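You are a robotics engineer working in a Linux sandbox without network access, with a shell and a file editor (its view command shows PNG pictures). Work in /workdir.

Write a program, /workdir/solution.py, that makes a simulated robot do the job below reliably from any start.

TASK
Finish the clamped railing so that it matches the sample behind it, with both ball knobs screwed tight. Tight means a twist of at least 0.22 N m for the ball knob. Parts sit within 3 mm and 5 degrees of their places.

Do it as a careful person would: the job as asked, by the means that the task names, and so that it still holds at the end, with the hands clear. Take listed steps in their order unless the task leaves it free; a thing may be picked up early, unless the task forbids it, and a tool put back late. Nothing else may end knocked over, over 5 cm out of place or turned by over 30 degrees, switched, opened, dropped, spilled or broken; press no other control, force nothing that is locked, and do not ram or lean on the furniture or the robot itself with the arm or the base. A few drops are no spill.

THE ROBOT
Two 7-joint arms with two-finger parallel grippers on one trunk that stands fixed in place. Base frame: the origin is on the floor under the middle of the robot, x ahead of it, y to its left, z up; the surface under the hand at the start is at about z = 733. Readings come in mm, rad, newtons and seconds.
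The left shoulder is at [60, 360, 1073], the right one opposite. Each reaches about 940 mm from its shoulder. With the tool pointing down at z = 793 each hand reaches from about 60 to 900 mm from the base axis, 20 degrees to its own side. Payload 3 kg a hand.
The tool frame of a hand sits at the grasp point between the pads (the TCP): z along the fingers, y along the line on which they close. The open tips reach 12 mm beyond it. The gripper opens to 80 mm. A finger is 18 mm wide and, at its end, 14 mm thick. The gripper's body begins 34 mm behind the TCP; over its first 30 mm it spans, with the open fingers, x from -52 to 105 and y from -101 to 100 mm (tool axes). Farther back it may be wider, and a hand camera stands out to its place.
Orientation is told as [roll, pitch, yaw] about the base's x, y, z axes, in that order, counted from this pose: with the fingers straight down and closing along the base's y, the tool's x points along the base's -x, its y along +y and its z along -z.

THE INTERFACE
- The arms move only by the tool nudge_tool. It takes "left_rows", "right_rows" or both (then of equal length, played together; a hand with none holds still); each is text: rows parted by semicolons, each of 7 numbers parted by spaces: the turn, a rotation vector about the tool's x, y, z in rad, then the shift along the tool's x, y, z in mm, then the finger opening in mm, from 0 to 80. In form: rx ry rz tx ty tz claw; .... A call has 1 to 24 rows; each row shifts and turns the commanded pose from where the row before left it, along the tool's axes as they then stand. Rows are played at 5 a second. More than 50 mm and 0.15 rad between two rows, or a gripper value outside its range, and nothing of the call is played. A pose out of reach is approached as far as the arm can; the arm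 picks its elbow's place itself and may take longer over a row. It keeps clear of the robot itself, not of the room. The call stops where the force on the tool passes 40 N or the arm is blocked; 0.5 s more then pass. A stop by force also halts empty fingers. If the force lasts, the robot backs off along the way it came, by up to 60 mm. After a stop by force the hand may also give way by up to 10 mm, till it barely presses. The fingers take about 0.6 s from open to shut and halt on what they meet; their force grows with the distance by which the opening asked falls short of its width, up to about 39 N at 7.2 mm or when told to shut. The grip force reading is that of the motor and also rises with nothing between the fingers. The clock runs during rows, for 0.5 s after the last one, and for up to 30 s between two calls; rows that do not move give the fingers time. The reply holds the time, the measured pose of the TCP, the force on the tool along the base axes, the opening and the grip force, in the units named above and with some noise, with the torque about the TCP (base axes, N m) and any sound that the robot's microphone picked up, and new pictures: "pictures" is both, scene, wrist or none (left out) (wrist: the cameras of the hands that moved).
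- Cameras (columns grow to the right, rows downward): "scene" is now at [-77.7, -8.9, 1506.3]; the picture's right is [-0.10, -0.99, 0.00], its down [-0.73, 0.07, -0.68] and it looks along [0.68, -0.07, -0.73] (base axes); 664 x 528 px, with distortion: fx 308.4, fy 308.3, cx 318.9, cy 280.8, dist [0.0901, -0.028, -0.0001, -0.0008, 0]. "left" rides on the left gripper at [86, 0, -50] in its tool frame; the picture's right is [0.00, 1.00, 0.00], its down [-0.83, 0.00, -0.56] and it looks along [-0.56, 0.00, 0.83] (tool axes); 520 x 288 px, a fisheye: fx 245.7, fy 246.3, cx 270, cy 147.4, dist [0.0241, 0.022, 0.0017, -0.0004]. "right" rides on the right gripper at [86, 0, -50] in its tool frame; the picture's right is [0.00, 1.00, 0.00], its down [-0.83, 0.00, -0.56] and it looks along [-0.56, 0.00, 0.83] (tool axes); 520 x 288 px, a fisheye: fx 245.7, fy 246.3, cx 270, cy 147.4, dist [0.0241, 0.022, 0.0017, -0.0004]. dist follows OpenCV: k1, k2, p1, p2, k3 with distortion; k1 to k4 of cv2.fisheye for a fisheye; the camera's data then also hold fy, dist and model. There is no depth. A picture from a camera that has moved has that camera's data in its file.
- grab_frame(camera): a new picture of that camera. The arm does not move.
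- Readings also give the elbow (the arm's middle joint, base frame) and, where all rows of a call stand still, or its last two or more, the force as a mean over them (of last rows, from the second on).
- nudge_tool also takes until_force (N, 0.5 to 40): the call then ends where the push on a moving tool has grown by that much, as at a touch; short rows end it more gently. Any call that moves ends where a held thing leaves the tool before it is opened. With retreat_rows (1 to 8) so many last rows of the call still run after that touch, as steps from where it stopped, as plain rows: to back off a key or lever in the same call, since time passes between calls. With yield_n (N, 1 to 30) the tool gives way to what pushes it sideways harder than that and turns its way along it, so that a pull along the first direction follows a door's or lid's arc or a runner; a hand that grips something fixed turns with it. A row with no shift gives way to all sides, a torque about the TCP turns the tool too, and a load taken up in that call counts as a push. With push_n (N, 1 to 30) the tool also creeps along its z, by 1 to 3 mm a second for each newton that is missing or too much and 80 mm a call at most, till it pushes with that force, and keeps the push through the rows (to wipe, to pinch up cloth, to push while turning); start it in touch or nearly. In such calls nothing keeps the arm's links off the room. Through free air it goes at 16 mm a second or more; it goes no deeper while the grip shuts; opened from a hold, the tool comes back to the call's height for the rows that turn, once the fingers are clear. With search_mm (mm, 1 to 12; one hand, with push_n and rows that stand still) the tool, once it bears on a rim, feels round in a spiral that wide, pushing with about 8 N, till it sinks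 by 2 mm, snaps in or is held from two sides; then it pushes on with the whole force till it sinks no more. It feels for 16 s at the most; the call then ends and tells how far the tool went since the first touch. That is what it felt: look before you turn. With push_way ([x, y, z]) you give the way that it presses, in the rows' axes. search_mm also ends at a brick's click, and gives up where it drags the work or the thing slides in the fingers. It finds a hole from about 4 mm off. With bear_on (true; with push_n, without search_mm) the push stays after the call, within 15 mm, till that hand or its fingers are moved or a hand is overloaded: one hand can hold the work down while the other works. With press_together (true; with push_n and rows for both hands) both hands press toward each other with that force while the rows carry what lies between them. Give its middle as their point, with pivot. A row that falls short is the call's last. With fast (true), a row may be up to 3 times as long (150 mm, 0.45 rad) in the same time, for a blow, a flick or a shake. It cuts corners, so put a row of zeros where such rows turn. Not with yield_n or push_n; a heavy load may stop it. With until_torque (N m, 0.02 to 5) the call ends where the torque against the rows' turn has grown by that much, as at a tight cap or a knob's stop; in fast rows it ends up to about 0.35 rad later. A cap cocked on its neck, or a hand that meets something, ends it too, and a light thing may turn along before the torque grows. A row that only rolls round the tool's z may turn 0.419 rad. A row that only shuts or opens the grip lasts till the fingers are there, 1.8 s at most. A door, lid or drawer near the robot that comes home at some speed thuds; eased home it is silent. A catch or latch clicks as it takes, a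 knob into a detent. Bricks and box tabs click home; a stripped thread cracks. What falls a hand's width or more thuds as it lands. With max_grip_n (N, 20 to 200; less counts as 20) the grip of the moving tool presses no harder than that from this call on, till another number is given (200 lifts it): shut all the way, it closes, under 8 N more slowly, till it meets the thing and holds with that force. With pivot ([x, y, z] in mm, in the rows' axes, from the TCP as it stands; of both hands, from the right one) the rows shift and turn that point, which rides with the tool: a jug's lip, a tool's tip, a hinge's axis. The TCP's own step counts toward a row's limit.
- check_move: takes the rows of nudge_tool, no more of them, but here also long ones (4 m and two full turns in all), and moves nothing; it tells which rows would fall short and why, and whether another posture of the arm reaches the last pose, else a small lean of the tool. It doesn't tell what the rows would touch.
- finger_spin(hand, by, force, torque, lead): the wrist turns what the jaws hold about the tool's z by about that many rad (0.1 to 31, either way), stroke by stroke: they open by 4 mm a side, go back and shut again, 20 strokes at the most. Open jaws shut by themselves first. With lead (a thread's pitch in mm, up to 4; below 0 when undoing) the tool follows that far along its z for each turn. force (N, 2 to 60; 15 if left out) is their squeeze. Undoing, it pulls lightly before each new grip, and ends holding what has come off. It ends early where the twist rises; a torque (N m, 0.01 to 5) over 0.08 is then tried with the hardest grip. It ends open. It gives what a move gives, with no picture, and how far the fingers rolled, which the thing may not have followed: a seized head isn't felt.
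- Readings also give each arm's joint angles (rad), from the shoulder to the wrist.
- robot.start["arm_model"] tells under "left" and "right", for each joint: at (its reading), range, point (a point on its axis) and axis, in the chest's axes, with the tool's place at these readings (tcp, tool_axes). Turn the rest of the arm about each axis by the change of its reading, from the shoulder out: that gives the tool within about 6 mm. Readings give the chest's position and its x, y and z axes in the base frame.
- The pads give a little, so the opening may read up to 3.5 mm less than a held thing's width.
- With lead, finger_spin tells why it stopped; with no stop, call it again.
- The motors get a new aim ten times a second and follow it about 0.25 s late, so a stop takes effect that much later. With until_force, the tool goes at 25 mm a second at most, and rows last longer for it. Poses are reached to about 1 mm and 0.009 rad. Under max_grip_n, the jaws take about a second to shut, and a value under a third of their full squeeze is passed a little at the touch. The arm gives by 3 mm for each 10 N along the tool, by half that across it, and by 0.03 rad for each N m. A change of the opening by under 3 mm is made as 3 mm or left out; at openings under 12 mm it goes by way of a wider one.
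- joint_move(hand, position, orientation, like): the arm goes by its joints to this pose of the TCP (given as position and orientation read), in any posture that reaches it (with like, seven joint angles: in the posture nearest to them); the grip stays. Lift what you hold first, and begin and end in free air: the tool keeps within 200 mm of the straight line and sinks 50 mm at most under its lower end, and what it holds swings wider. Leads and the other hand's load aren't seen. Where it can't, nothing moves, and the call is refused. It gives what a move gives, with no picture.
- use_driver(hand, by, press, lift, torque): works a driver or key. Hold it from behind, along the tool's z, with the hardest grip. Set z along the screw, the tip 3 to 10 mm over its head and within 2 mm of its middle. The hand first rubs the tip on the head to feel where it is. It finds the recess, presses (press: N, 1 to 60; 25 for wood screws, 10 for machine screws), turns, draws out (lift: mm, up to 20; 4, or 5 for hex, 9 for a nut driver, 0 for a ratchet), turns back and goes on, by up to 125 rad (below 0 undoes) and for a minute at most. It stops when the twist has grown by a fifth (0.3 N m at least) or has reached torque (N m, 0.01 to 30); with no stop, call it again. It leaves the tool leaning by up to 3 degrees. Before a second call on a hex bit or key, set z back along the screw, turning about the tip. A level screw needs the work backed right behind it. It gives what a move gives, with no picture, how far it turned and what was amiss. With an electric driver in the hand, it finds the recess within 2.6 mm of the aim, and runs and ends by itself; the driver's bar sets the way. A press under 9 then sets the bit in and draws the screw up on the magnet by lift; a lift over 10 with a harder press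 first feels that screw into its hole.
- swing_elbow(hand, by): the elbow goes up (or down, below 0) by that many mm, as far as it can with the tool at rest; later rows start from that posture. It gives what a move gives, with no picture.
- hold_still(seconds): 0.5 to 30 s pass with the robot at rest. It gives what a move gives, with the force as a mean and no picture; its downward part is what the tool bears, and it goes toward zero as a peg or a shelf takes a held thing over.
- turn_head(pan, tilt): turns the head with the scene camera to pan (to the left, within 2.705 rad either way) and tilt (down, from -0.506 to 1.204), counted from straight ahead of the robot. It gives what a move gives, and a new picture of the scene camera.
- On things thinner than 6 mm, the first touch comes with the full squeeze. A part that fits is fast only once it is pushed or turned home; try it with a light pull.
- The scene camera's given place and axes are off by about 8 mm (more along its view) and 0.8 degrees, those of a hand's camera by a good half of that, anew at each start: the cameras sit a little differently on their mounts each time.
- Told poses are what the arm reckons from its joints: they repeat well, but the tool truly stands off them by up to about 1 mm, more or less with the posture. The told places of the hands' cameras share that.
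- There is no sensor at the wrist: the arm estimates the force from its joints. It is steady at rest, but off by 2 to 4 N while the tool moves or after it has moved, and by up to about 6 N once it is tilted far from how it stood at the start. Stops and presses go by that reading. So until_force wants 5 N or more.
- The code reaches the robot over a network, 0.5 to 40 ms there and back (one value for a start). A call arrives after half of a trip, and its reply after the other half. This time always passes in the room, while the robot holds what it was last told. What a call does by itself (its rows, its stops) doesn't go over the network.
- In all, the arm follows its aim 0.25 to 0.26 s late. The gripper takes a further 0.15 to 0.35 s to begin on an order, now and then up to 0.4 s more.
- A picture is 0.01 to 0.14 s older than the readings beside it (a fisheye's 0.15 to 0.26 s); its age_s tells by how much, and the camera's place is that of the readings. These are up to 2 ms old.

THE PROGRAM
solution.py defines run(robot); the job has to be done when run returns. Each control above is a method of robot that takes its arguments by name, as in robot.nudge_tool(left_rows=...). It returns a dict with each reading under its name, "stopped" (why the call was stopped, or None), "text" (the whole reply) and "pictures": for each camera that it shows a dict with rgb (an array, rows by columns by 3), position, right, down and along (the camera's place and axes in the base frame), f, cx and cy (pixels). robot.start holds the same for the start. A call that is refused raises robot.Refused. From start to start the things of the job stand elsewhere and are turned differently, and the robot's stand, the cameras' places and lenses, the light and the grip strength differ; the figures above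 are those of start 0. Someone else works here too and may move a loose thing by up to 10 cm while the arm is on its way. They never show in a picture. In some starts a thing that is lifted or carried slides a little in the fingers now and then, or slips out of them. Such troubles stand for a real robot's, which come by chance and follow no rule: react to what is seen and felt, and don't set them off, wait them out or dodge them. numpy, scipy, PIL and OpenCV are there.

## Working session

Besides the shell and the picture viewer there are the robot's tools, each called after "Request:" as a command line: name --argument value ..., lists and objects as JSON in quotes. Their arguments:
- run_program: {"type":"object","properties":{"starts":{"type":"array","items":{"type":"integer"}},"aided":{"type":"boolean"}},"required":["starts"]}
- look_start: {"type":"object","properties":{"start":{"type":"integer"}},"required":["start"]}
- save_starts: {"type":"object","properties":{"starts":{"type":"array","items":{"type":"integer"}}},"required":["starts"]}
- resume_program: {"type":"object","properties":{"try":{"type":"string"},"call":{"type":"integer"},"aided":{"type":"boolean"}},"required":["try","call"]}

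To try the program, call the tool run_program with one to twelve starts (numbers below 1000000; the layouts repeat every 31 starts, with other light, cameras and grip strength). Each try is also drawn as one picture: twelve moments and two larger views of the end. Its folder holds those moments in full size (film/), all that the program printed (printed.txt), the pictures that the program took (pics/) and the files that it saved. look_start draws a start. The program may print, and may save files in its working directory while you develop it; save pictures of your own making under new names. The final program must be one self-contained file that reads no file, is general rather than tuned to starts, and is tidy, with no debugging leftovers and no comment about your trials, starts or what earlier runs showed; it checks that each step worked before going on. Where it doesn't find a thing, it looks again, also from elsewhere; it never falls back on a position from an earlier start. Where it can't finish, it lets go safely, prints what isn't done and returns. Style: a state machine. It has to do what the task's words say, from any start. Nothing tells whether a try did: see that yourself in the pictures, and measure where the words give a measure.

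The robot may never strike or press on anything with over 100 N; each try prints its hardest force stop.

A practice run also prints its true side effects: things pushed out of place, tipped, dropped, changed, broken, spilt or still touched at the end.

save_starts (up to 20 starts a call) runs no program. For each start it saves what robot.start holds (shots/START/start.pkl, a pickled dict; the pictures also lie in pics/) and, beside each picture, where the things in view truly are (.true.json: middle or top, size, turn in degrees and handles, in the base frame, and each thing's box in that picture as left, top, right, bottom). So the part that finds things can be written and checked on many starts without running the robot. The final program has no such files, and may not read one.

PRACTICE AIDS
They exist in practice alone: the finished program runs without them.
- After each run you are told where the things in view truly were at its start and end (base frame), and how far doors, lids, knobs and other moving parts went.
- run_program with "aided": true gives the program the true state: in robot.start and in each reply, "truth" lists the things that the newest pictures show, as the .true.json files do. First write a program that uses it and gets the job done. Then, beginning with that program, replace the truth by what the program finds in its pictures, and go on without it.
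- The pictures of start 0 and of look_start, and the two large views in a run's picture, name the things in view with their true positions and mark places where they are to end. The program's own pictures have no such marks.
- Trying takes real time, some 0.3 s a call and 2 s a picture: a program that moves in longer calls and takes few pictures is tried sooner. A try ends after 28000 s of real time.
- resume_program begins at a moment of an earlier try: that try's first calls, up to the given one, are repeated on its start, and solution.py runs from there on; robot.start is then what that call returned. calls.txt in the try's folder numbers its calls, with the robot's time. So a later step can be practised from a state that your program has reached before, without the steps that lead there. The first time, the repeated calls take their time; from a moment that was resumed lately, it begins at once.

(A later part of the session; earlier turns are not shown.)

View /workdir/runs/040_start1136/film.png

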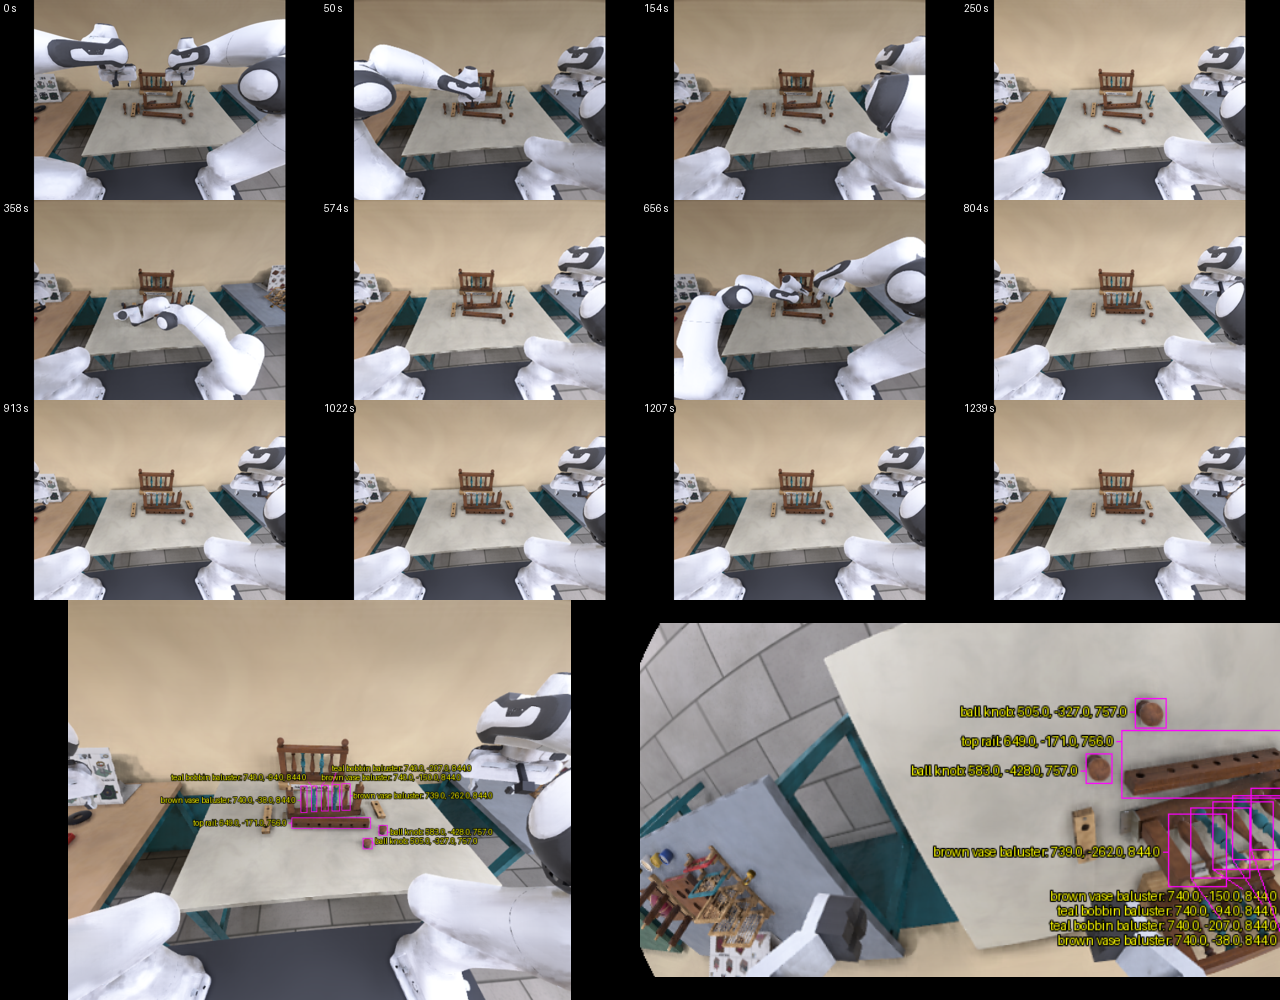

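```bash
cd /workdir; sed -n '400,561p' runs/040_start1136/calls.txt | awk '{printf "%s:%s:%s ",$1,$2,substr($4,1,5)}'; echo; ls runs/040_start1136/pics/*.png | sed 's/.*\///' | tail -75 | tr '\n' ' '; cat dev/src/04_find.py
```

```text
400:887.3:grab_ 401:890.0:nudge 402:890.0:grab_ 403:894.0:nudge 404:897.4:nudge 405:897.4:grab_ 406:900.7:nudge 407:900.7:grab_ 408:904.0:nudge 409:904.1:grab_ 410:907.3:nudge 411:913.1:grab_ 412:913.4:grab_ 413:917.9:nudge 414:918.0:grab_ 415:920.5:nudge 416:920.5:grab_ 417:923.2:nudge 418:923.2:grab_ 419:927.5:nudge 420:931.2:nudge 421:931.2:grab_ 422:936.8:nudge 423:937.5:nudge 424:937.5:grab_ 425:940.3:nudge 426:940.3:grab_ 427:943.7:nudge 428:945.8:joint 429:950.5:grab_ 430:955.2:nudge 431:955.2:grab_ 432:958.6:nudge 433:958.6:grab_ 434:961.3:nudge 435:961.4:grab_ 436:965.8:nudge 437:967.1:joint 438:971.0:nudge 439:971.1:grab_ 440:976.4:nudge 441:976.4:grab_ 442:978.6:nudge 443:978.6:grab_ 444:982.6:nudge 445:984.1:joint 446:989.6:grab_ 447:993.8:nudge 448:993.8:grab_ 449:996.3:nudge 450:996.3:grab_ 451:999.0:nudge 452:999.0:grab_ 453:1003.0:nudge 454:1006.4:nudge 455:1006.4:grab_ 456:1009.7:nudge 457:1009.7:grab_ 458:1013.0:nudge 459:1013.0:grab_ 460:1016.2:nudge 461:1021.4:grab_ 462:1021.6:grab_ 463:1026.1:nudge 464:1026.2:grab_ 465:1028.6:nudge 466:1028.7:grab_ 467:1031.4:nudge 468:1031.4:grab_ 469:1035.6:nudge 470:1039.4:nudge 471:1039.4:grab_ 472:1045.0:nudge 473:1045.7:nudge 474:1045.8:grab_ 475:1048.5:nudge 476:1048.5:grab_ 477:1051.9:nudge 478:1054.0:joint 479:1059.1:grab_ 480:1063.8:nudge 481:1063.8:grab_ 482:1067.2:nudge 483:1067.2:grab_ 484:1070.0:nudge 485:1070.0:grab_ 486:1074.4:nudge 487:1075.7:joint 488:1079.6:nudge 489:1079.7:grab_ 490:1085.0:nudge 491:1085.0:grab_ 492:1087.2:nudge 493:1087.2:grab_ 494:1091.2:nudge 495:1092.7:joint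 496:1098.1:grab_ 497:1102.3:nudge 498:1102.3:grab_ 499:1104.8:nudge 500:1104.8:grab_ 501:1107.5:nudge 502:1107.5:grab_ 503:1111.6:nudge 504:1115.0:nudge 505:1115.1:grab_ 506:1118.4:nudge 507:1118.4:grab_ 508:1121.7:nudge 509:1121.8:grab_ 510:1125.0:nudge 511:1130.6:grab_ 512:1130.7:grab_ 513:1135.3:nudge 514:1135.3:grab_ 515:1137.8:nudge 516:1137.8:grab_ 517:1140.5:nudge 518:1140.6:grab_ 519:1144.8:nudge 520:1148.5:nudge 521:1148.6:grab_ 522:1154.1:nudge 523:1154.9:nudge 524:1154.9:grab_ 525:1157.6:nudge 526:1157.6:grab_ 527:1161.1:nudge 528:1163.2:joint 529:1167.8:grab_ 530:1172.5:nudge 531:1172.5:grab_ 532:1175.8:nudge 533:1175.9:grab_ 534:1178.6:nudge 535:1178.6:grab_ 536:1183.0:nudge 537:1184.4:joint 538:1188.3:nudge 539:1188.3:grab_ 540:1193.7:nudge 541:1193.7:grab_ 542:1195.8:nudge 543:1195.8:grab_ 544:1199.9:nudge 545:1201.3:joint 546:1206.8:grab_ 547:1211.0:nudge 548:1211.0:grab_ 549:1213.5:nudge 550:1213.5:grab_ 551:1216.2:nudge 552:1216.3:grab_ 553:1220.3:nudge 554:1223.6:nudge 555:1223.7:grab_ 556:1227.0:nudge 557:1227.0:grab_ 558:1230.3:nudge 559:1230.3:grab_ 560:1233.5:nudge 561:1239.4:grab_ 
432_right.png 435_scene.png 437_left.png 439_left.png 441_left.png 444_right.png 446_right.png 448_right.png 450_scene.png 451_scene.png 453_left.png 455_left.png 457_left.png 460_right.png 463_right.png 465_right.png 468_scene.png 470_left.png 472_left.png 474_left.png 478_right.png 480_right.png 482_right.png 485_scene.png 487_left.png 489_left.png 491_left.png 494_right.png 496_right.png 498_right.png 500_scene.png 501_scene.png 503_left.png 505_left.png 507_left.png 510_right.png 513_right.png 515_right.png 518_scene.png 520_left.png 522_left.png 524_left.png 528_right.png 530_right.png 532_right.png 535_scene.png 537_left.png 539_left.png 541_left.png 544_right.png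 546_right.png 548_right.png 550_scene.png 551_scene.png 553_left.png 555_left.png 557_left.png 560_right.png 563_right.png 565_right.png 568_scene.png 570_left.png 572_left.png 574_left.png 578_right.png 580_right.png 582_right.png 585_scene.png 587_left.png 589_left.png 591_left.png 594_right.png 596_right.png 598_right.png 600_scene.png # ---------------------------------------------------------------- finding things

def tint_at(views, points, colour):
    """How much some points show a colour, in each view; and in which views they can be seen."""
    shown, seen = [], []
    for view in views:
        pixels, inside = view.project(points)
        shown.append(view.sample(pixels, view.tinted(colour)))
        seen.append(inside)
    return np.array(shown), np.array(seen)


def distinct_best(poses, scores, count, spacing):
    best = []
    for k in np.argsort(-scores)[:4000]:
        if all(np.linalg.norm(place(poses[k]) - place(other)) > spacing for other in best):
            best.append(poses[k])
        if len(best) == count:
            break
    return best


def likely_poses(views, poses, inside, outside, colour, count):
    """The poses at which some points of a thing show its colour most, and points beside it least."""
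    shown, seen = tint_at(views, carried(poses, np.concatenate([inside, outside])), colour)
    mean = (shown * seen).sum(0) / (seen.sum(0) + 0.2)
    return distinct_best(poses, mean[:, :len(inside)].mean(1) - mean[:, len(inside):].mean(1), count, 25)


def crosswise_poses(xs, ys, height):
    x, y, yaw = grid(xs, ys, np.radians(np.arange(60, 121, 6))).T
    return pose(np.stack([x, y, 0 * x + height], 1), yawed(yaw))


FRAME_INSIDE = np.concatenate([grid(np.arange(-140, 141, 56), [0], [-8]), grid([-POST_X, POST_X], [0], [30, 80, 130])])
FRAME_OUTSIDE = np.concatenate([grid([-215, -140, 140, 215], [0], [70, 125]),
                                grid([-120, 0, 120], [45], [-FRAME_FOOT])])


def find_frame(view, xs, ys):
    """The frame's pose as a camera shows it that is not calibrated yet, sought round a grid of places; or None.

    Much of the outline also fits a hole farther on, so those places are compared too.
    """
    def best_fit(guesses):
        fits = [fit_shape(FRAME, guess, [view], [], level_prior(height, give=8), (20, 14, 9, 6)) for guess in guesses]
        return max(fits, key=lambda fit: fit.support)

    height = TABLE + FRAME_FOOT
    first = best_fit(likely_poses([view], crosswise_poses(xs, ys, height), FRAME_INSIDE, FRAME_OUTSIDE, "brown", 5))
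    level = pose([*place(first.pose)[:2], height], yawed(np.arctan2(first.pose[1, 0], first.pose[0, 0])))
    best = best_fit([first.pose, *level @ pose(grid(SLOT_X, [0], [0]))])
    return best.pose if best.support > 0.55 and best.count > 100 else None


def find_sample(views, frame):
    """The pose of the finished railing that stands behind the frame, or None."""
    height = TABLE + SAMPLE_FOOT
    x, y, _ = place(frame)
    poses = crosswise_poses(x + np.arange(130, 450, 12), y + np.arange(-350, 351, 12), height)
    inside = np.concatenate([FRAME_INSIDE, grid(np.arange(-160, 161, 64), [0], [163]),
                             grid([-POST_X, POST_X], [0], [204])])
    outside = np.concatenate([grid([-222, -145, 145, 222], [0], [80, 115]), grid([-120, 0, 120], [0], [205])])
    fits = [fit_shape(SAMPLE, guess, views, [Thing(FRAME, frame)], level_prior(height, give=2), (18, 12, 7, 4))
            for guess in likely_poses(views[:1], poses, inside, outside, "brown", 3)]
    best = max(fits, key=lambda fit: fit.support)
    return best.pose if best.support > 0.45 else None


def read_sample(views, sample, boxes):
    """The shape of the sample's baluster in each slot and whether its foot is down; None if unclear."""
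    def share(points, colour):
        shown, seen = tint_at(views, points, colour)
        weights = np.array([inside * ~hidden(view.eye, points, joined(boxes, view.robot_boxes))
                            / view.mm_per_pixel(points) ** 2 * (abs(unit(view.eye - points[0]) @ sample[:3, 0]) < 0.6)
                            for view, inside in zip(views, seen)])
        return (shown * weights).sum() / weights.sum() if weights.sum() > 0.2 else np.nan

    pattern = []
    for x in SLOT_X:
        middle = carried(sample, grid([x], [0], np.arange(40, 101, 10)))
        brown, teal = share(middle, "brown"), share(middle, "teal")
        low, high = (share(carried(sample, grid([x - 12.5, x + 12.5], [0], 75 + s + np.arange(-8, 9, 4))), "brown")
                     for s in (-31, 31))
        if teal > brown + 0.3:
            pattern.append((BOBBIN, True))
        elif brown > teal + 0.3 and abs(low - high) > 0.2:
            pattern.append((VASE, low > high))
        else:
            return None
    return pattern


def settle(shape, guess, views, others, reaches=(12, 7, 4, 2.5)):
    """Fits a loose part: as resting on the table, unless its edges show that it is propped up or tilted."""
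    free = fit_shape(shape, guess, views, others, near_prior(guess, 15, 0.3), reaches)
    if shape in LYING and abs(guess[2, 2]) < 0.7:
        height, rise = LYING[shape]
    else:
        height, rise = STANDING.get(shape, guess[2, 3] - TABLE), 1
    start = guess if free.support < 0.6 else free.pose
    level = fit_shape(shape, start, views, others, level_prior(TABLE + height, rise), reaches[1:])
    sunk = carried(free.pose, shape.cloud)[:, 2].min() < TABLE - 2.5
    return level if sunk or level.count >= 0.93 * free.count else free


class TableMap:
    """The colours that some views show just above the table, without the things already known."""
    CELL, HEIGHT = 3.0, TABLE + 16

    def __init__(self, views, centre, known):
        self.views, self.centre, self.corner = views, centre, centre[:2] - [450, 660]
        self.size = (290, 440)
        points = grid(*[self.corner[k] + self.CELL * np.arange(self.size[k]) for k in (0, 1)], [self.HEIGHT])
        self.points = points.reshape(*self.size, 3)
        self.tints, self.weights = {colour: [] for colour in CHROMA}, []
        for view in views:
            pixels, seen = view.project(self.points)
            for colour, maps in self.tints.items():
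                maps.append(view.sample(pixels, view.tinted(colour)))
            steepness = unit(view.eye - self.points)[..., 2]
            self.weights.append((seen * ramp(steepness, 0.2, 0.7) / view.mm_per_pixel(self.points)).astype(np.float32))
            boxes, halves = view.robot_boxes
            self.blank(view, self.weights[-1], carried(boxes, halves[:, None] * grid(*[(-1, 1)] * 3)))
        for thing in known:
            self.explain(thing)

    def blank(self, view, weights, pieces):
        eye = view.eye
        for corners in pieces:
            if corners[:, 2].min() < eye[2] - 10:
                stretch = (eye[2] - self.HEIGHT) / np.maximum(eye[2] - corners[:, 2:], 10)
                cells = (eye[:2] + (corners[:, :2] - eye[:2]) * stretch - self.corner) / self.CELL
                hull = cv2.convexHull(np.round(cells[:, ::-1]).astype(np.int32))
                cv2.fillConvexPoly(weights, hull, 0)
                cv2.polylines(weights, [hull], True, 0, 2)

    def explain(self, thing):
        for view, weights in zip(self.views, self.weights):
            self.blank(view, weights, [carried(thing.pose, piece.corners) for piece in thing.shape.pieces])

    def evidence(self, colour):
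        """From -1 where the views deny a thing of this colour to 1 where they all show one; 0 if unseen."""
        total = sum(self.weights)
        shown = sum(w * t for w, t in zip(self.weights, self.tints[colour]))
        return (2 * shown / (shown + 2.5 * (total - shown) + 1e-6) - 1) * total / (total + 0.05)

    def guesses(self, shape, colour, lying, count):
        """The resting poses at which a shape covers most of a colour and has least of it round it."""
        evidence, best, best_yaw = self.evidence(colour), np.full(self.size, -np.inf), np.zeros(self.size)
        radius = int(np.abs(shape.skin).max() / self.CELL) + 6
        yaws = [0] if shape is KNOB else np.radians(np.arange(0, 360, 6) if shape is VASE else np.arange(0, 180, 4))
        for yaw in yaws:
            body, at = np.zeros((2 * radius + 1,) * 2, np.float32), resting(shape, 0, 0, yaw, lying)
            for piece in shape.pieces:
                if piece.colour == colour:
                    cells = carried(at, piece.corners)[:, 1::-1] / self.CELL + radius
                    cv2.fillConvexPoly(body, cv2.convexHull(np.round(cells).astype(np.int32)), 1)
            ring = cv2.dilate(body, np.ones((9, 9))) - cv2.dilate(body, np.ones((3, 3)))
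            kernel = body / body.sum() - 0.5 * ring / ring.sum()
            score = cv2.filter2D(evidence, -1, kernel, borderType=cv2.BORDER_CONSTANT)
            best_yaw[score > best], best = yaw, np.maximum(best, score)
        near = np.flatnonzero(best > 0.15)
        if not len(near):
            return []
        x, y, _ = self.points.reshape(-1, 3)[near].T
        return distinct_best(resting(shape, x, y, best_yaw.ravel()[near], lying), best.ravel()[near], count, 30)

    def standing_guesses(self, colour, height, count, known):
        """Places where a baluster of this colour may stand with its middle at a height."""
        feet = self.points[::2, ::2] * [1, 1, 0] + height * UP
        shown, seen = tint_at(self.views, feet[:, :, None] + grid([0], [0], [-55, -22, 0, 22, 65]), colour)
        score = ((shown * seen).sum(0) / (seen.sum(0) + 0.5)).mean(-1)
        score -= 1.5 * cv2.GaussianBlur(score, (0, 0), 6)
        taken = Terrain(known).room(feet.reshape(-1, 1, 3)) < 12
        return distinct_best(pose(feet.reshape(-1, 3)), np.where(taken, -1, score.ravel()), count, 30)


def unexplained(view, colour, known):
    """An image that is 1 where a colour shows that no known thing has, 0 on the known things, and -1 elsewhere."""
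    shown = view.tinted(colour)
    votes, alike = 2 * shown - 1, np.zeros_like(shown)
    covered = alike.copy()
    for thing, piece in ((thing, piece) for thing in known for piece in thing.shape.pieces):
        pixels, seen = view.project(carried(thing.pose, piece.edges[:, 0]))
        if seen.any():
            hull = cv2.convexHull(pixels[seen].astype(np.int32))
            cv2.fillConvexPoly(alike if piece.colour in (colour, "other") else covered, hull, 1)
    return np.maximum(votes, covered - 1) * (1 - cv2.dilate(alike, np.ones((5, 5))))


def leaning_guesses(views, shape, centre, known):
    """Poses of a baluster that leans on something: along lines of points that the views agree to show in its colour."""
    cell, size, corner = 6, (100, 160, 18), np.array([centre[0] - 330, centre[1] - 480, TABLE + 10])
    points = corner + cell * grid(*map(np.arange, size))
    total, weight = np.zeros((2, len(points)))
    for view in views:
        pixels, seen = view.project(points)
        votes = seen * view.sample(pixels, unexplained(view, shape.colours[-1], known))
        total, weight = total + votes, weight + np.abs(votes)
    evidence = total / (weight + 1)
    yaw, rise = np.radians(grid(np.arange(0, 360, 8), (0, 8, 16, 24, 34, 46, 60))).T
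    ways = yawed(yaw) @ turn(np.outer(np.pi / 2 - rise, [0, 1, 0]))
    poses = pose(points[np.argsort(-evidence)[:300], None], ways).reshape(-1, 4, 4)
    cells = np.round((carried(poses, grid([0], [0], [-88, 88, *range(-70, 71, 14)])) - corner) / cell).astype(int)
    along = evidence[np.ravel_multi_index(np.moveaxis(cells, -1, 0), size, mode="clip")]
    best = distinct_best(poses, along[:, 2:].mean(1) - 0.15 * along[:, :2].sum(1), 3, 12)
    return best + [guess @ pose(rotation=turn([np.pi, 0, 0])) for guess in best if shape is VASE]


def overlaps(shape, at, things):
    """Whether the core of a part at this pose would lie inside other things."""
    boxes, halves = solids(things)
    inner = carried(inverse(boxes), carried(at, place(shape.middles)))
    return (np.abs(inner) < halves[:, None] - 3).all(-1).any(0).mean() > 0.2


def trusted(fit):
    return fit.support > 0.55 and fit.count >= 25


def guesses_for(shape, table, known):
    """Poses at which to try a shape, in each way in which it can rest."""
    colour = shape.colours[-1]
    if shape is BOBBIN:
        yield from table.standing_guesses(colour, TABLE + STANDING[BOBBIN], 3, known)
    guesses = table.guesses(shape, colour, shape in BALUSTERS, 3)
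    yield from guesses
    if shape is VASE:
        yield from (pose(place(g), yawed(np.pi) @ axes(g)) for g in guesses)
    if shape is KNOB:
        yield from (resting(KNOB, *place(g)[:2], yaw, True) for g in guesses[:2] for yaw in np.arange(6) * np.pi / 3)
    if shape in BALUSTERS:
        yield from leaning_guesses(table.views, shape, table.centre, known)


def nearest_views(views, position, count=7):
    return sorted(views, key=lambda view: (not view.project(position)[1], np.linalg.norm(view.eye - position)))[:count]


def find_parts(views, frame, known, wanted):
    """Finds things of the wanted shapes, the plainest first; the short rack's shape would also fit the long one."""
    table, found, wanted = TableMap(views, place(frame), known), [], list(wanted)
    for least, shape in itertools.product((0.75, 0.55, 0.55), (BOBBIN, LONG_RACK, SHORT_RACK, RAIL, KNOB, VASE)):
        while shape in wanted and not (shape is SHORT_RACK and LONG_RACK in wanted):
            fits = []
            for guess in guesses_for(shape, table, known + found):
                fit = settle(shape, guess, nearest_views(views, place(guess)), known + found)
                if trusted(fit) and fit.support > least and not overlaps(shape, fit.pose, known + found):
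                    fits.append(fit)
                    if shape not in (VASE, KNOB) or fit.support > 0.85:
                        break
            if not fits:
                break
            found.append(Thing(shape, max(fits, key=lambda fit: fit.support).pose))
            table.explain(found[-1])
            wanted.remove(shape)
    return found
```

```bash
cd /workdir/dev; cat src/03_view.py; cat t88.py; ls ../runs/040_start1136/pics/*.png | sed 's/.*\///' | head -32 | tr '\n' ' '
```

```text
# ---------------------------------------------------------------- cameras and pictures

@dataclass(eq=False)
class Camera:
    """What is learnt about a camera: the colour of the table in it, and how it sits off its told pose."""
    spread: np.ndarray
    white: np.ndarray = field(default_factory=lambda: np.ones(3, np.float32))
    offset: np.ndarray = field(default_factory=lambda: np.zeros(6))
    mount: np.ndarray = field(default_factory=pose)

    def adjust(self, offset):
        self.offset, self.mount = offset, pose(offset[:3], turn(offset[3:]))


def tint(rgb, colour):
    """How much a colour, taken relative to the table's, looks like a material (0 to 1)."""
    logs = np.log(np.maximum(rgb, 0) + 0.02)
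    red, yellow = logs[..., 0] - logs[..., 1], logs[..., 1] - logs[..., 2]
    if colour == "brown":
        return ramp(red - 0.45 * yellow, 0.06, 0.14)
    if colour == "teal":
        return ramp(-red, 0.08, 0.22)
    return ramp(red + yellow, 0.2, 0.34) * ramp(red, 0.04, 0.1) * ramp(-red, -0.36, -0.26)


def told_pose(picture):
    left, _, right = np.linalg.svd(np.array([picture["right"], picture["down"], picture["along"]], float).T)
    return pose(picture["position"], left @ right)


class View:
    """A picture with its camera's pose and lens, and the boxes of the robot that may hide things in it."""

    def __init__(self, picture, told, camera, robot_boxes):
        self.told, self.camera, self.robot_boxes = told, camera, robot_boxes
        self.focal = np.array([picture["f"], picture.get("fy", picture["f"])])
        self.centre = np.array([picture["cx"], picture["cy"]])
        self.dist = np.append(picture.get("dist", []), np.zeros(5))
        self.fisheye = picture.get("model") == "fisheye"
        self.rgb, self.tints = np.asarray(picture["rgb"], np.float32) / camera.white, {}

    @property
    def pose(self):
        return self.told @ self.camera.mount

    @property
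    def eye(self):
        return place(self.pose)

    def project(self, points):
        """The pixels of points, and which of them lie in the picture."""
        own = self.pose
        x, y, z = np.moveaxis((points - place(own)) @ axes(own), -1, 0)
        k = self.dist
        if self.fisheye:
            radius = np.hypot(x, y) + 1e-9
            angle = np.arctan2(radius, z)
            scale = angle * np.polyval([k[3], k[2], k[1], k[0], 1], angle ** 2) / radius
            flat, ahead = np.stack([x * scale, y * scale], -1), angle < 1.3
        else:
            x, y = x / np.maximum(z, 1), y / np.maximum(z, 1)
            r2 = x * x + y * y
            scale = np.polyval([k[4], k[1], k[0], 1], r2)
            flat = np.stack([x * scale + 2 * k[2] * x * y + k[3] * (r2 + 2 * x * x),
                             y * scale + k[2] * (r2 + 2 * y * y) + 2 * k[3] * x * y], -1)
            ahead = (z > 1) & (r2 < 2)
        pixels = flat * self.focal + self.centre
        size = np.array(self.rgb.shape[1::-1])
        return pixels, ahead & ((pixels > 3) & (pixels < size - 4)).all(-1)

    def sample(self, pixels, image=None):
        """The picture, or an image of its size, between its pixels."""
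        image = self.rgb if image is None else image
        count = pixels[..., 0].size
        flat = np.zeros((count // 1024 + 1, 1024, 2), np.float32)
        flat.reshape(-1, 2)[:count] = np.clip(pixels.reshape(-1, 2), -1, 2000)
        out = cv2.remap(image, flat, None, cv2.INTER_LINEAR, borderMode=cv2.BORDER_REPLICATE)
        return out.reshape((-1,) + image.shape[2:])[:count].reshape(pixels.shape[:-1] + image.shape[2:])

    def tinted(self, colour):
        if colour not in self.tints:
            self.tints[colour] = tint(cv2.GaussianBlur(self.rgb, (0, 0), 0.7), colour).astype(np.float32)
        return self.tints[colour]

    def mm_per_pixel(self, points):
        return np.linalg.norm(points - self.eye, axis=-1) / self.focal[0]

    def colours_at(self, points):
        """The colours of those of some points that lie in the picture and are not behind the robot."""
        pixels, seen = self.project(points)
        return self.sample(pixels[seen & ~hidden(self.eye, points, self.robot_boxes, 10)])


def balance(views, frame=None):
    """Takes as each camera's white what its views show of the table: round the frame, once that has been sighted.

    Wood and shadows have less blue than the bare table, and glints have more.
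    """
    if frame is None:
        table = grid(np.arange(350, 900, 20), np.arange(-500, 500, 20), [TABLE])
    else:
        table = carried(frame, grid(np.arange(-400, 401, 20), np.arange(-120, 281, 20), [-FRAME_FOOT]))
    for camera in {view.camera for view in views}:
        own = [view for view in views if view.camera is camera]
        colours = np.concatenate([view.colours_at(table) for view in own])
        if len(colours) > 20:
            low, high = np.quantile(colours[:, 2], (0.6, 0.9))
            cast = np.median(colours[(low <= colours[:, 2]) & (colours[:, 2] <= high)], axis=0)
            camera.white = camera.white * cast
            for view in own:
                view.rgb, view.tints = view.rgb / cast, {}


# ---------------------------------------------------------------- fitting a shape to its edges

def outline(shape, eye):
    """Points on a shape's outline and on the rims of its holes, with tangents, outward ways and colours."""
    points, tangents, first, second = np.moveaxis(shape.edges, 1, 0)
    sight = points - eye
    keep = (np.sum(sight * first, 1) * np.sum(sight * second, 1) < 0) & np.isin(shape.edge_colours, list(CHROMA))
    points, tangents, colours = points[keep], tangents[keep], shape.edge_colours[keep]
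    outward = unit(np.cross(tangents, sight[keep]))
    outward *= np.sign(np.sum(outward * (first + second)[keep], 1))[:, None]
    rays = points + outward * (0.6 + 0.004 * np.linalg.norm(sight[keep], axis=1))[:, None] - eye
    free = np.ones(len(points), bool)
    for piece in shape.pieces:
        slope, height = rays @ piece.planes[:, :3].T, piece.planes @ np.append(eye, 1)
        meet = -height / np.where(np.abs(slope) < 1e-9, 1e-9, slope)
        free &= np.where(slope < 0, meet, 0).max(1) > np.where(slope >= 0, meet, np.inf).min(1)
    parts = [(points[free], tangents[free], outward[free], colours[free])]
    ring = yawed(np.linspace(0, 2 * np.pi, 20, endpoint=False))
    for hole in shape.holes:
        if unit(eye - hole[:3])[2] > 0.35:
            rim = hole[:3] + hole[3] * ring[:, :, 0]
            seen = ~hidden(eye, rim + 2 * UP, (shape.middles, shape.halves), 0.5)
            parts.append((rim[seen], ring[seen, :, 1], ring[seen, :, 0], np.full(seen.sum(), "hole")))
    return [np.concatenate(column) for column in zip(*parts)]


CHROMA = {"brown": np.array([1, -1.45, 0.45]), "teal": np.array([-1, 1, 0]), "pale": np.array([0.6, 0, -0.6])}


@dataclass
class Edges:
    """Outline points of a shape in one view and where the picture has an edge beside each."""
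    view: View
    points: np.ndarray
    normals: np.ndarray
    targets: np.ndarray
    weights: np.ndarray
    due: np.ndarray

    def misses(self, at):
        return np.sum((self.view.project(carried(at, self.points))[0] - self.targets) * self.normals, 1)


def find_edges(view, shape, at, others, reach):
    """Looks across a shape's outline, reach mm either way, for a step from its colour to another.

    Where one of the other things stands behind it in the same colour, no edge is due and none is believed.
    """
    points, tangents, outward, colours = outline(shape, carried(inverse(at), view.eye[None])[0])
    world = carried(at, points)
    pixels, seen = view.project(world)
    seen[seen] = ~hidden(view.eye, world[seen], joined(solids(others), view.robot_boxes))
    points, tangents, outward, colours, world, pixels = (
        column[seen] for column in (points, tangents, outward, colours, world, pixels))
    along = unit(view.project(carried(at, points + 0.1 * tangents))[0] - pixels)
    normals = along[:, ::-1] * [1, -1]
    normals *= np.sign(np.sum(normals * (view.project(carried(at, points + 0.1 * outward))[0] - pixels), 1))[:, None]
    span = np.clip(reach / view.mm_per_pixel(world), 1.5, 24)
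    steps = np.arange(-2 * np.ceil(span.max(initial=2)) - 6, 2 * np.ceil(span.max(initial=2)) + 7) / 2
    lines = pixels[:, None] + steps[:, None] * normals[:, None]
    rgb = sum(view.sample(lines + side * along[:, None]) for side in (-1, 0, 1)) / 3
    count = len(steps) - 12

    def window(*offsets):
        return sum(rgb[:, 6 + k:6 + k + count] for k in offsets) / len(offsets)

    inner, outer, step = window(-5, -4, -3, -2), window(2, 3, 4, 5), window(-2, -1) - window(1, 2)
    gate, strength = np.zeros((2,) + inner.shape[:2])
    for colour in np.unique(colours):
        own = colours == colour
        if colour == "hole":
            gate[own] = ramp(1 - inner[own, :, 0] / (outer[own, :, 0] + 0.01), 0.15, 0.4)
            strength[own] = np.maximum(-step[own, :, 0], 0)
        else:
            lit = ramp(outer[own].sum(-1) / (inner[own].sum(-1) + 0.01), 0.3, 0.55)
            gate[own] = ramp(tint(inner[own], colour) - lit * tint(outer[own], colour), 0.15, 0.7)
            strength[own] = np.maximum(step[own] @ CHROMA[colour], 0) + 0.25 * np.abs(step[own].mean(-1))
    offsets = steps[6:-6]
    peak = np.zeros(gate.shape, bool)
    peak[:, 1:-1] = (strength[:, 1:-1] >= strength[:, :-2]) & (strength[:, 1:-1] > strength[:, 2:])
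    near = np.abs(offsets) / span[:, None]
    merit = gate * np.sqrt(strength) * peak * np.exp(-0.7 * near ** 2) * (near <= 1)
    best, row = np.clip(merit.argmax(1), 1, count - 2), np.arange(len(points))
    before, top, after = (strength[row, best + k] for k in (-1, 0, 1))
    found = offsets[best] + 0.25 * np.clip((after - before) / (2 * top - before - after + 1e-9), -1, 1)
    weights = gate[row, best] * (merit[row, best] > 0)
    beside = carried(at, points + (found * view.mm_per_pixel(world))[:, None] * outward)
    due = np.ones(len(points), bool)
    for colour in set(colours) & set(CHROMA):
        own, alike = colours == colour, solids(others, colour)
        due[own] = ~backed(view.eye, world[own], alike, 2)
        weights[own] *= ~backed(view.eye, beside[own], alike, 2)
    return Edges(view, points, normals, pixels + found[:, None] * normals, weights, due)


@dataclass
class Fit:
    pose: np.ndarray
    support: float
    count: int
    error: float


def nudged(at, step):
    return pose(place(at) + step[:3], turn(step[3:]) @ axes(at))


def fit_shape(shape, guess, views, others, prior, reaches=(12, 7, 4, 2.5), calibrate=()):
    """Moves a shape, and the mounts of the cameras to calibrate, till its outline lies on the edges.

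    prior(pose) gives residuals, in standard deviations, for what is known without the pictures.
    Blur lets the outline swell or shrink a little in each view, the more the smaller the shape is in it.
    """
    at, probes = guess, np.array([0.05] * 3 + [5e-4] * 3 + ([0.05] * 3 + [2e-4] * 3) * len(calibrate))
    for reach in reaches:
        found = [e for e in (find_edges(view, shape, at, others, reach) for view in views) if len(e.points)]
        if not found:
            return Fit(guess, 0.0, 0, np.inf)
        grains = [e.view.mm_per_pixel(carried(at, e.points)) for e in found]
        scales = np.clip(0.35 * reach / np.concatenate(grains), 0.7, 8)
        weights = np.concatenate([e.weights / np.sqrt(1 + e.weights.sum() / 60) for e in found])
        mounts = [camera.offset for camera in calibrate]

        def residuals(step):
            for camera, mount, change in zip(calibrate, mounts, step[6:].reshape(-1, 6)):
                camera.adjust(mount + change)
            moved = nudged(at, step[:6])
            return np.concatenate([e.misses(moved) for e in found] + [prior(moved)]
                                  + [c.offset / c.spread for c in calibrate])

        base = residuals(0 * probes)
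        slopes = np.stack([(residuals(probe) - base) / probe.sum() for probe in np.diag(probes)], 1)
        blurs = [np.clip(0.5 * g.mean() ** 2, 0.15, 0.5) for g in grains]
        swells = np.repeat(np.diag(blurs), [len(g) for g in grains], axis=0)
        slopes = np.hstack([slopes, np.pad(swells, ((0, len(base) - len(swells)), (0, 0)))])
        damping = np.diag([1e-3] * 3 + [4] * 3 + [0] * 6 * len(calibrate) + [1] * len(found))
        left, trust = base, np.ones(len(base))
        for loose in (2, 1.5, 1, 1, 1):
            trust[:len(weights)] = weights / (1 + (left[:len(weights)] / (loose * scales)) ** 2) ** 2
            spread = np.linalg.inv((slopes.T * trust) @ slopes + damping)
            step = -spread @ (slopes.T * trust) @ base
            left = base + slopes @ step
        residuals(step[:len(probes)])
        at = nudged(at, step[:6])
    good = np.concatenate([e.weights > 0.3 for e in found]) & (np.abs(left[:len(weights)]) < 1.5 * scales)
    due = good | np.concatenate([e.due for e in found])
    error = float(np.sqrt(np.linalg.eigvalsh(spread[:3, :3])[-1]))
    return Fit(at, good.sum() / max(due.sum(), 1), int(good.sum()), error)


def near_prior(known, shift, twist):
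    """A pose lies near a known one, by so many mm along and rad about its own axes."""
    back = inverse(known)

    def prior(at):
        change = back @ at
        return np.concatenate([place(change) / shift, turn_vector(axes(change)) / twist])
    return prior


def grip_prior(tool, known, shift, twist):
    """A held part lies near a known pose, by so many mm along and rad about the tool's axes."""
    def prior(at):
        change = inverse(tool) @ at @ inverse(known) @ tool
        return np.concatenate([place(change) / shift, turn_vector(axes(change)) / twist])
    return prior


def level_prior(height, axis_rise=1.0, give=0.7):
    """A thing rests with its origin at this height and its z axis rising by this sine."""
    def prior(at):
        lean = at[:2, 2] if axis_rise == 1 else [at[2, 2] - axis_rise]
        return np.append(np.divide(lean, 0.006 * give), (at[2, 3] - height) / give)
    return prior
from S import *
from t83 import replay
WANT=[VASE]*3+[BOBBIN]*2+[RAIL,KNOB,KNOB,LONG_RACK,SHORT_RACK]
def study(name,s,views,F,extra=''):
    balance(views,F); known=[Thing(FRAME,F)]; Sm=find_sample(views,F)
    if Sm is None: print(name,'NO SAMPLE'); return
    pat=read_sample(views,Sm,solids(known)); ok=pat==[(VASE,True),(BOBBIN,True)]*2+[(VASE,True)]
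    known=with_sample(known+[Thing(SAMPLE,Sm)]); th=find_parts(views,F,known,WANT); ref=found(s%31); out=[]
    for t in th:
        sh=t.shape; e=min((min(apart(sh,t.pose@q,r.pose) for q in [pose(),*([pose(rotation=yawed(np.pi))] if not sh.round else [pose(rotation=turn([np.pi,0,0]))] if sh is BOBBIN else [])]) for r in ref if r.shape is sh),default=999)
        out.append(f'{sh.name[:2]}{e:.0f}' if e>3.5 else '.')
    print(name,s%31,'pattern',ok if ok else pat,len(th),' '.join(out),extra,flush=True)
part=int(sys.argv[1])
if part==0:
    for s in (1075,1079,1081,1082):
        F0=truth(s%31)[0]; v,F,_=replay(f'035_start{s}',*place(F0)[:2]); study(f'035_{s}',s,v,F)
for f in [f for f in sorted(glob.glob('../runs/0[23]*/dump.pkl')) if int(f[8:11])>=29][part::2]:
    D=Dump(f[8:-9]); k=max(i for i,x in enumerate(D.d['fits']) if x[0]=='FRAME' and len(x[3])>8); F=D.d['fits'][k][2]; idx=D.d['fits'][k][3]
    first=next(v for v in map(D.view,range(3,idx[0])) if v.fisheye); off=first.camera.offset; first.camera.adjust(0*off); balance([first],F)
    g=find_frame(first,F[0,3]+20+np.arange(-90,91,9),F[1,3]-20+np.arange(-90,91,9)); first.camera.adjust(off)
    study(f[8:-9],int(f[8:-9].split('start')[1]),[D.view(i) for i in idx],F,'first NONE' if g is None else f'first {np.linalg.norm(place(g-F)):.0f}')
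000_left.png 000_right.png 000_scene.png 006_scene.png 008_right.png 011_scene.png 013_left.png 016_left.png 018_left.png 022_left.png 025_left.png 027_left.png 030_left.png 035_right.png 038_right.png 040_right.png 044_right.png 047_right.png 049_right.png 052_right.png 056_scene.png 059_right.png 061_right.png 069_right.png 071_right.png 078_right.png 082_scene.png 086_right.png 088_right.png 094_right.png 099_scene.png 101_right.png 
```

```bash
cd /workdir/dev; cat t83.py; sed -n '318,385p' ../runs/040_start1136/calls.txt | awk '{printf "%s:%s:%s ",$1,$2,substr($4,1,5)}'; ls ../runs/040_start1136/pics/*.png | sed 's/.*\///' | awk '$1>"335" && $1<"425"' | tr '\n' ' '
```

```text
from S import *
def pic(f):
    p=json.load(open(f[:-3]+'json')); p['rgb']=cv2.imread(f)[...,::-1].copy(); return p
def replay(run,x0,y0):
    cams={n:Camera(np.repeat([5,0.009] if n in HANDS else [10,0.015],3)) for n in HANDS+('scene',)}
    fs=sorted(glob.glob(f'../runs/{run}/pics/*.png')); views=[]; scenes=0
    for f in fs:
        n=f[:-4].split('_')[-1]; p=pic(f); t=told_pose(p)
        v=View(p,t,cams[n],hand_boxes(t@inverse(HAND_CAMERA),80) if n!='scene' else solids([])); v.name=f[-13:]
        if '/000_' in f: continue
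        scenes+=n=='scene'
        if scenes==3: break
        if scenes==2: views.append(v)
    F=pose([x0,y0,TABLE+FRAME_FOOT],yawed(np.pi/2))
    fit=fit_shape(FRAME,F,views,[],level_prior(TABLE+FRAME_FOOT,give=0.5),(22,16,12,8,6,4,2.5,2),list(cams.values()))
    return views,fit.pose,fit.support
if __name__=='__main__':
    views,F,s=replay('035_start1075',690,-400); print(len(views),place(F),s,[v.camera.white for v in (views[0],views[1],views[-1])])
    known=[Thing(FRAME,F)]; S_=find_sample(views,F); known.append(Thing(SAMPLE,S_))
    table=TableMap(views,place(F),known)
    for g in table.guesses(LONG_RACK,'pale',False,3):
        f=settle(LONG_RACK,g,nearest_views(views,place(g)),known); print(place(g),np.degrees(np.arctan2(g[1,0],g[0,0])),'->',place(f.pose),f.support,f.count)
    cv2.imwrite('b.png',cv2.resize(((table.evidence('pale')[::-1,::-1]+1)*127).astype(np.uint8),None,fx=2,fy=2))
    R=pose([690,-90,743],yawed(0)); nv=nearest_views(views,place(R)); f=settle(LONG_RACK,R,nv,known); print('true',place(f.pose),f.support,f.count)
    ims=[]
    for v in nv:
        ims.append(overlay(v,[(LONG_RACK,R)],known,sc=3,crop=15))
        px,ok=v.project(carried(R,grid([-80,-40,40,80],[-12,12],[10]))); rgb=v.sample(px[ok]); L=np.log(rgb+.02)
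        print(v.name,ok.sum(),'red',np.median(L[:,0]-L[:,1]).round(2),'yellow',np.median(L[:,1]-L[:,2]).round(2),'tint',tint(rgb,'pale').mean().round(2))
    sheet([i for i in ims if i.size],W=1600)
318:717.5:grab_ 319:721.8:nudge 320:725.6:nudge 321:725.6:grab_ 322:729.5:nudge 323:729.5:grab_ 324:733.1:nudge 325:733.1:grab_ 326:734.3:nudge 327:736.5:nudge 328:739.0:nudge 329:741.2:nudge 330:743.5:nudge 331:743.5:grab_ 332:748.1:nudge 333:748.1:grab_ 334:752.0:nudge 335:752.0:grab_ 336:753.3:nudge 337:755.5:nudge 338:758.2:nudge 339:760.4:nudge 340:762.8:nudge 341:762.8:grab_ 342:762.8:grab_ 343:766.8:nudge 344:771.0:nudge 345:772.1:nudge 346:772.1:grab_ 347:776.5:nudge 348:776.6:grab_ 349:780.1:nudge 350:780.2:grab_ 351:781.4:nudge 352:783.5:nudge 353:785.9:nudge 354:788.0:nudge 355:790.4:nudge 356:790.4:grab_ 357:793.0:nudge 358:794.4:nudge 359:796.5:nudge 360:800.1:nudge 361:804.1:nudge 362:804.1:grab_ 363:808.6:nudge 364:808.7:grab_ 365:811.2:nudge 366:811.2:grab_ 367:814.0:nudge 368:814.0:grab_ 369:818.2:nudge 370:821.9:nudge 371:822.0:grab_ 372:827.5:nudge 373:828.2:nudge 374:828.3:grab_ 375:831.0:nudge 376:831.0:grab_ 377:834.5:nudge 378:836.5:joint 379:841.4:grab_ 380:846.2:nudge 381:846.2:grab_ 382:849.6:nudge 383:849.6:grab_ 384:852.4:nudge 385:852.4:grab_ 335_right.png 337_right.png 343_right.png 346_right.png 348_left.png 355_right.png 356_left.png 359_scene.png 361_right.png 363_right.png 369_right.png 371_right.png 373_left.png 379_right.png 380_left.png 385_scene.png 387_right.png 389_right.png 395_right.png 401_scene.png 403_left.png 405_left.png 407_left.png 410_right.png 413_right.png 415_right.png 418_scene.png 420_left.png 422_left.png 424_left.png 
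```

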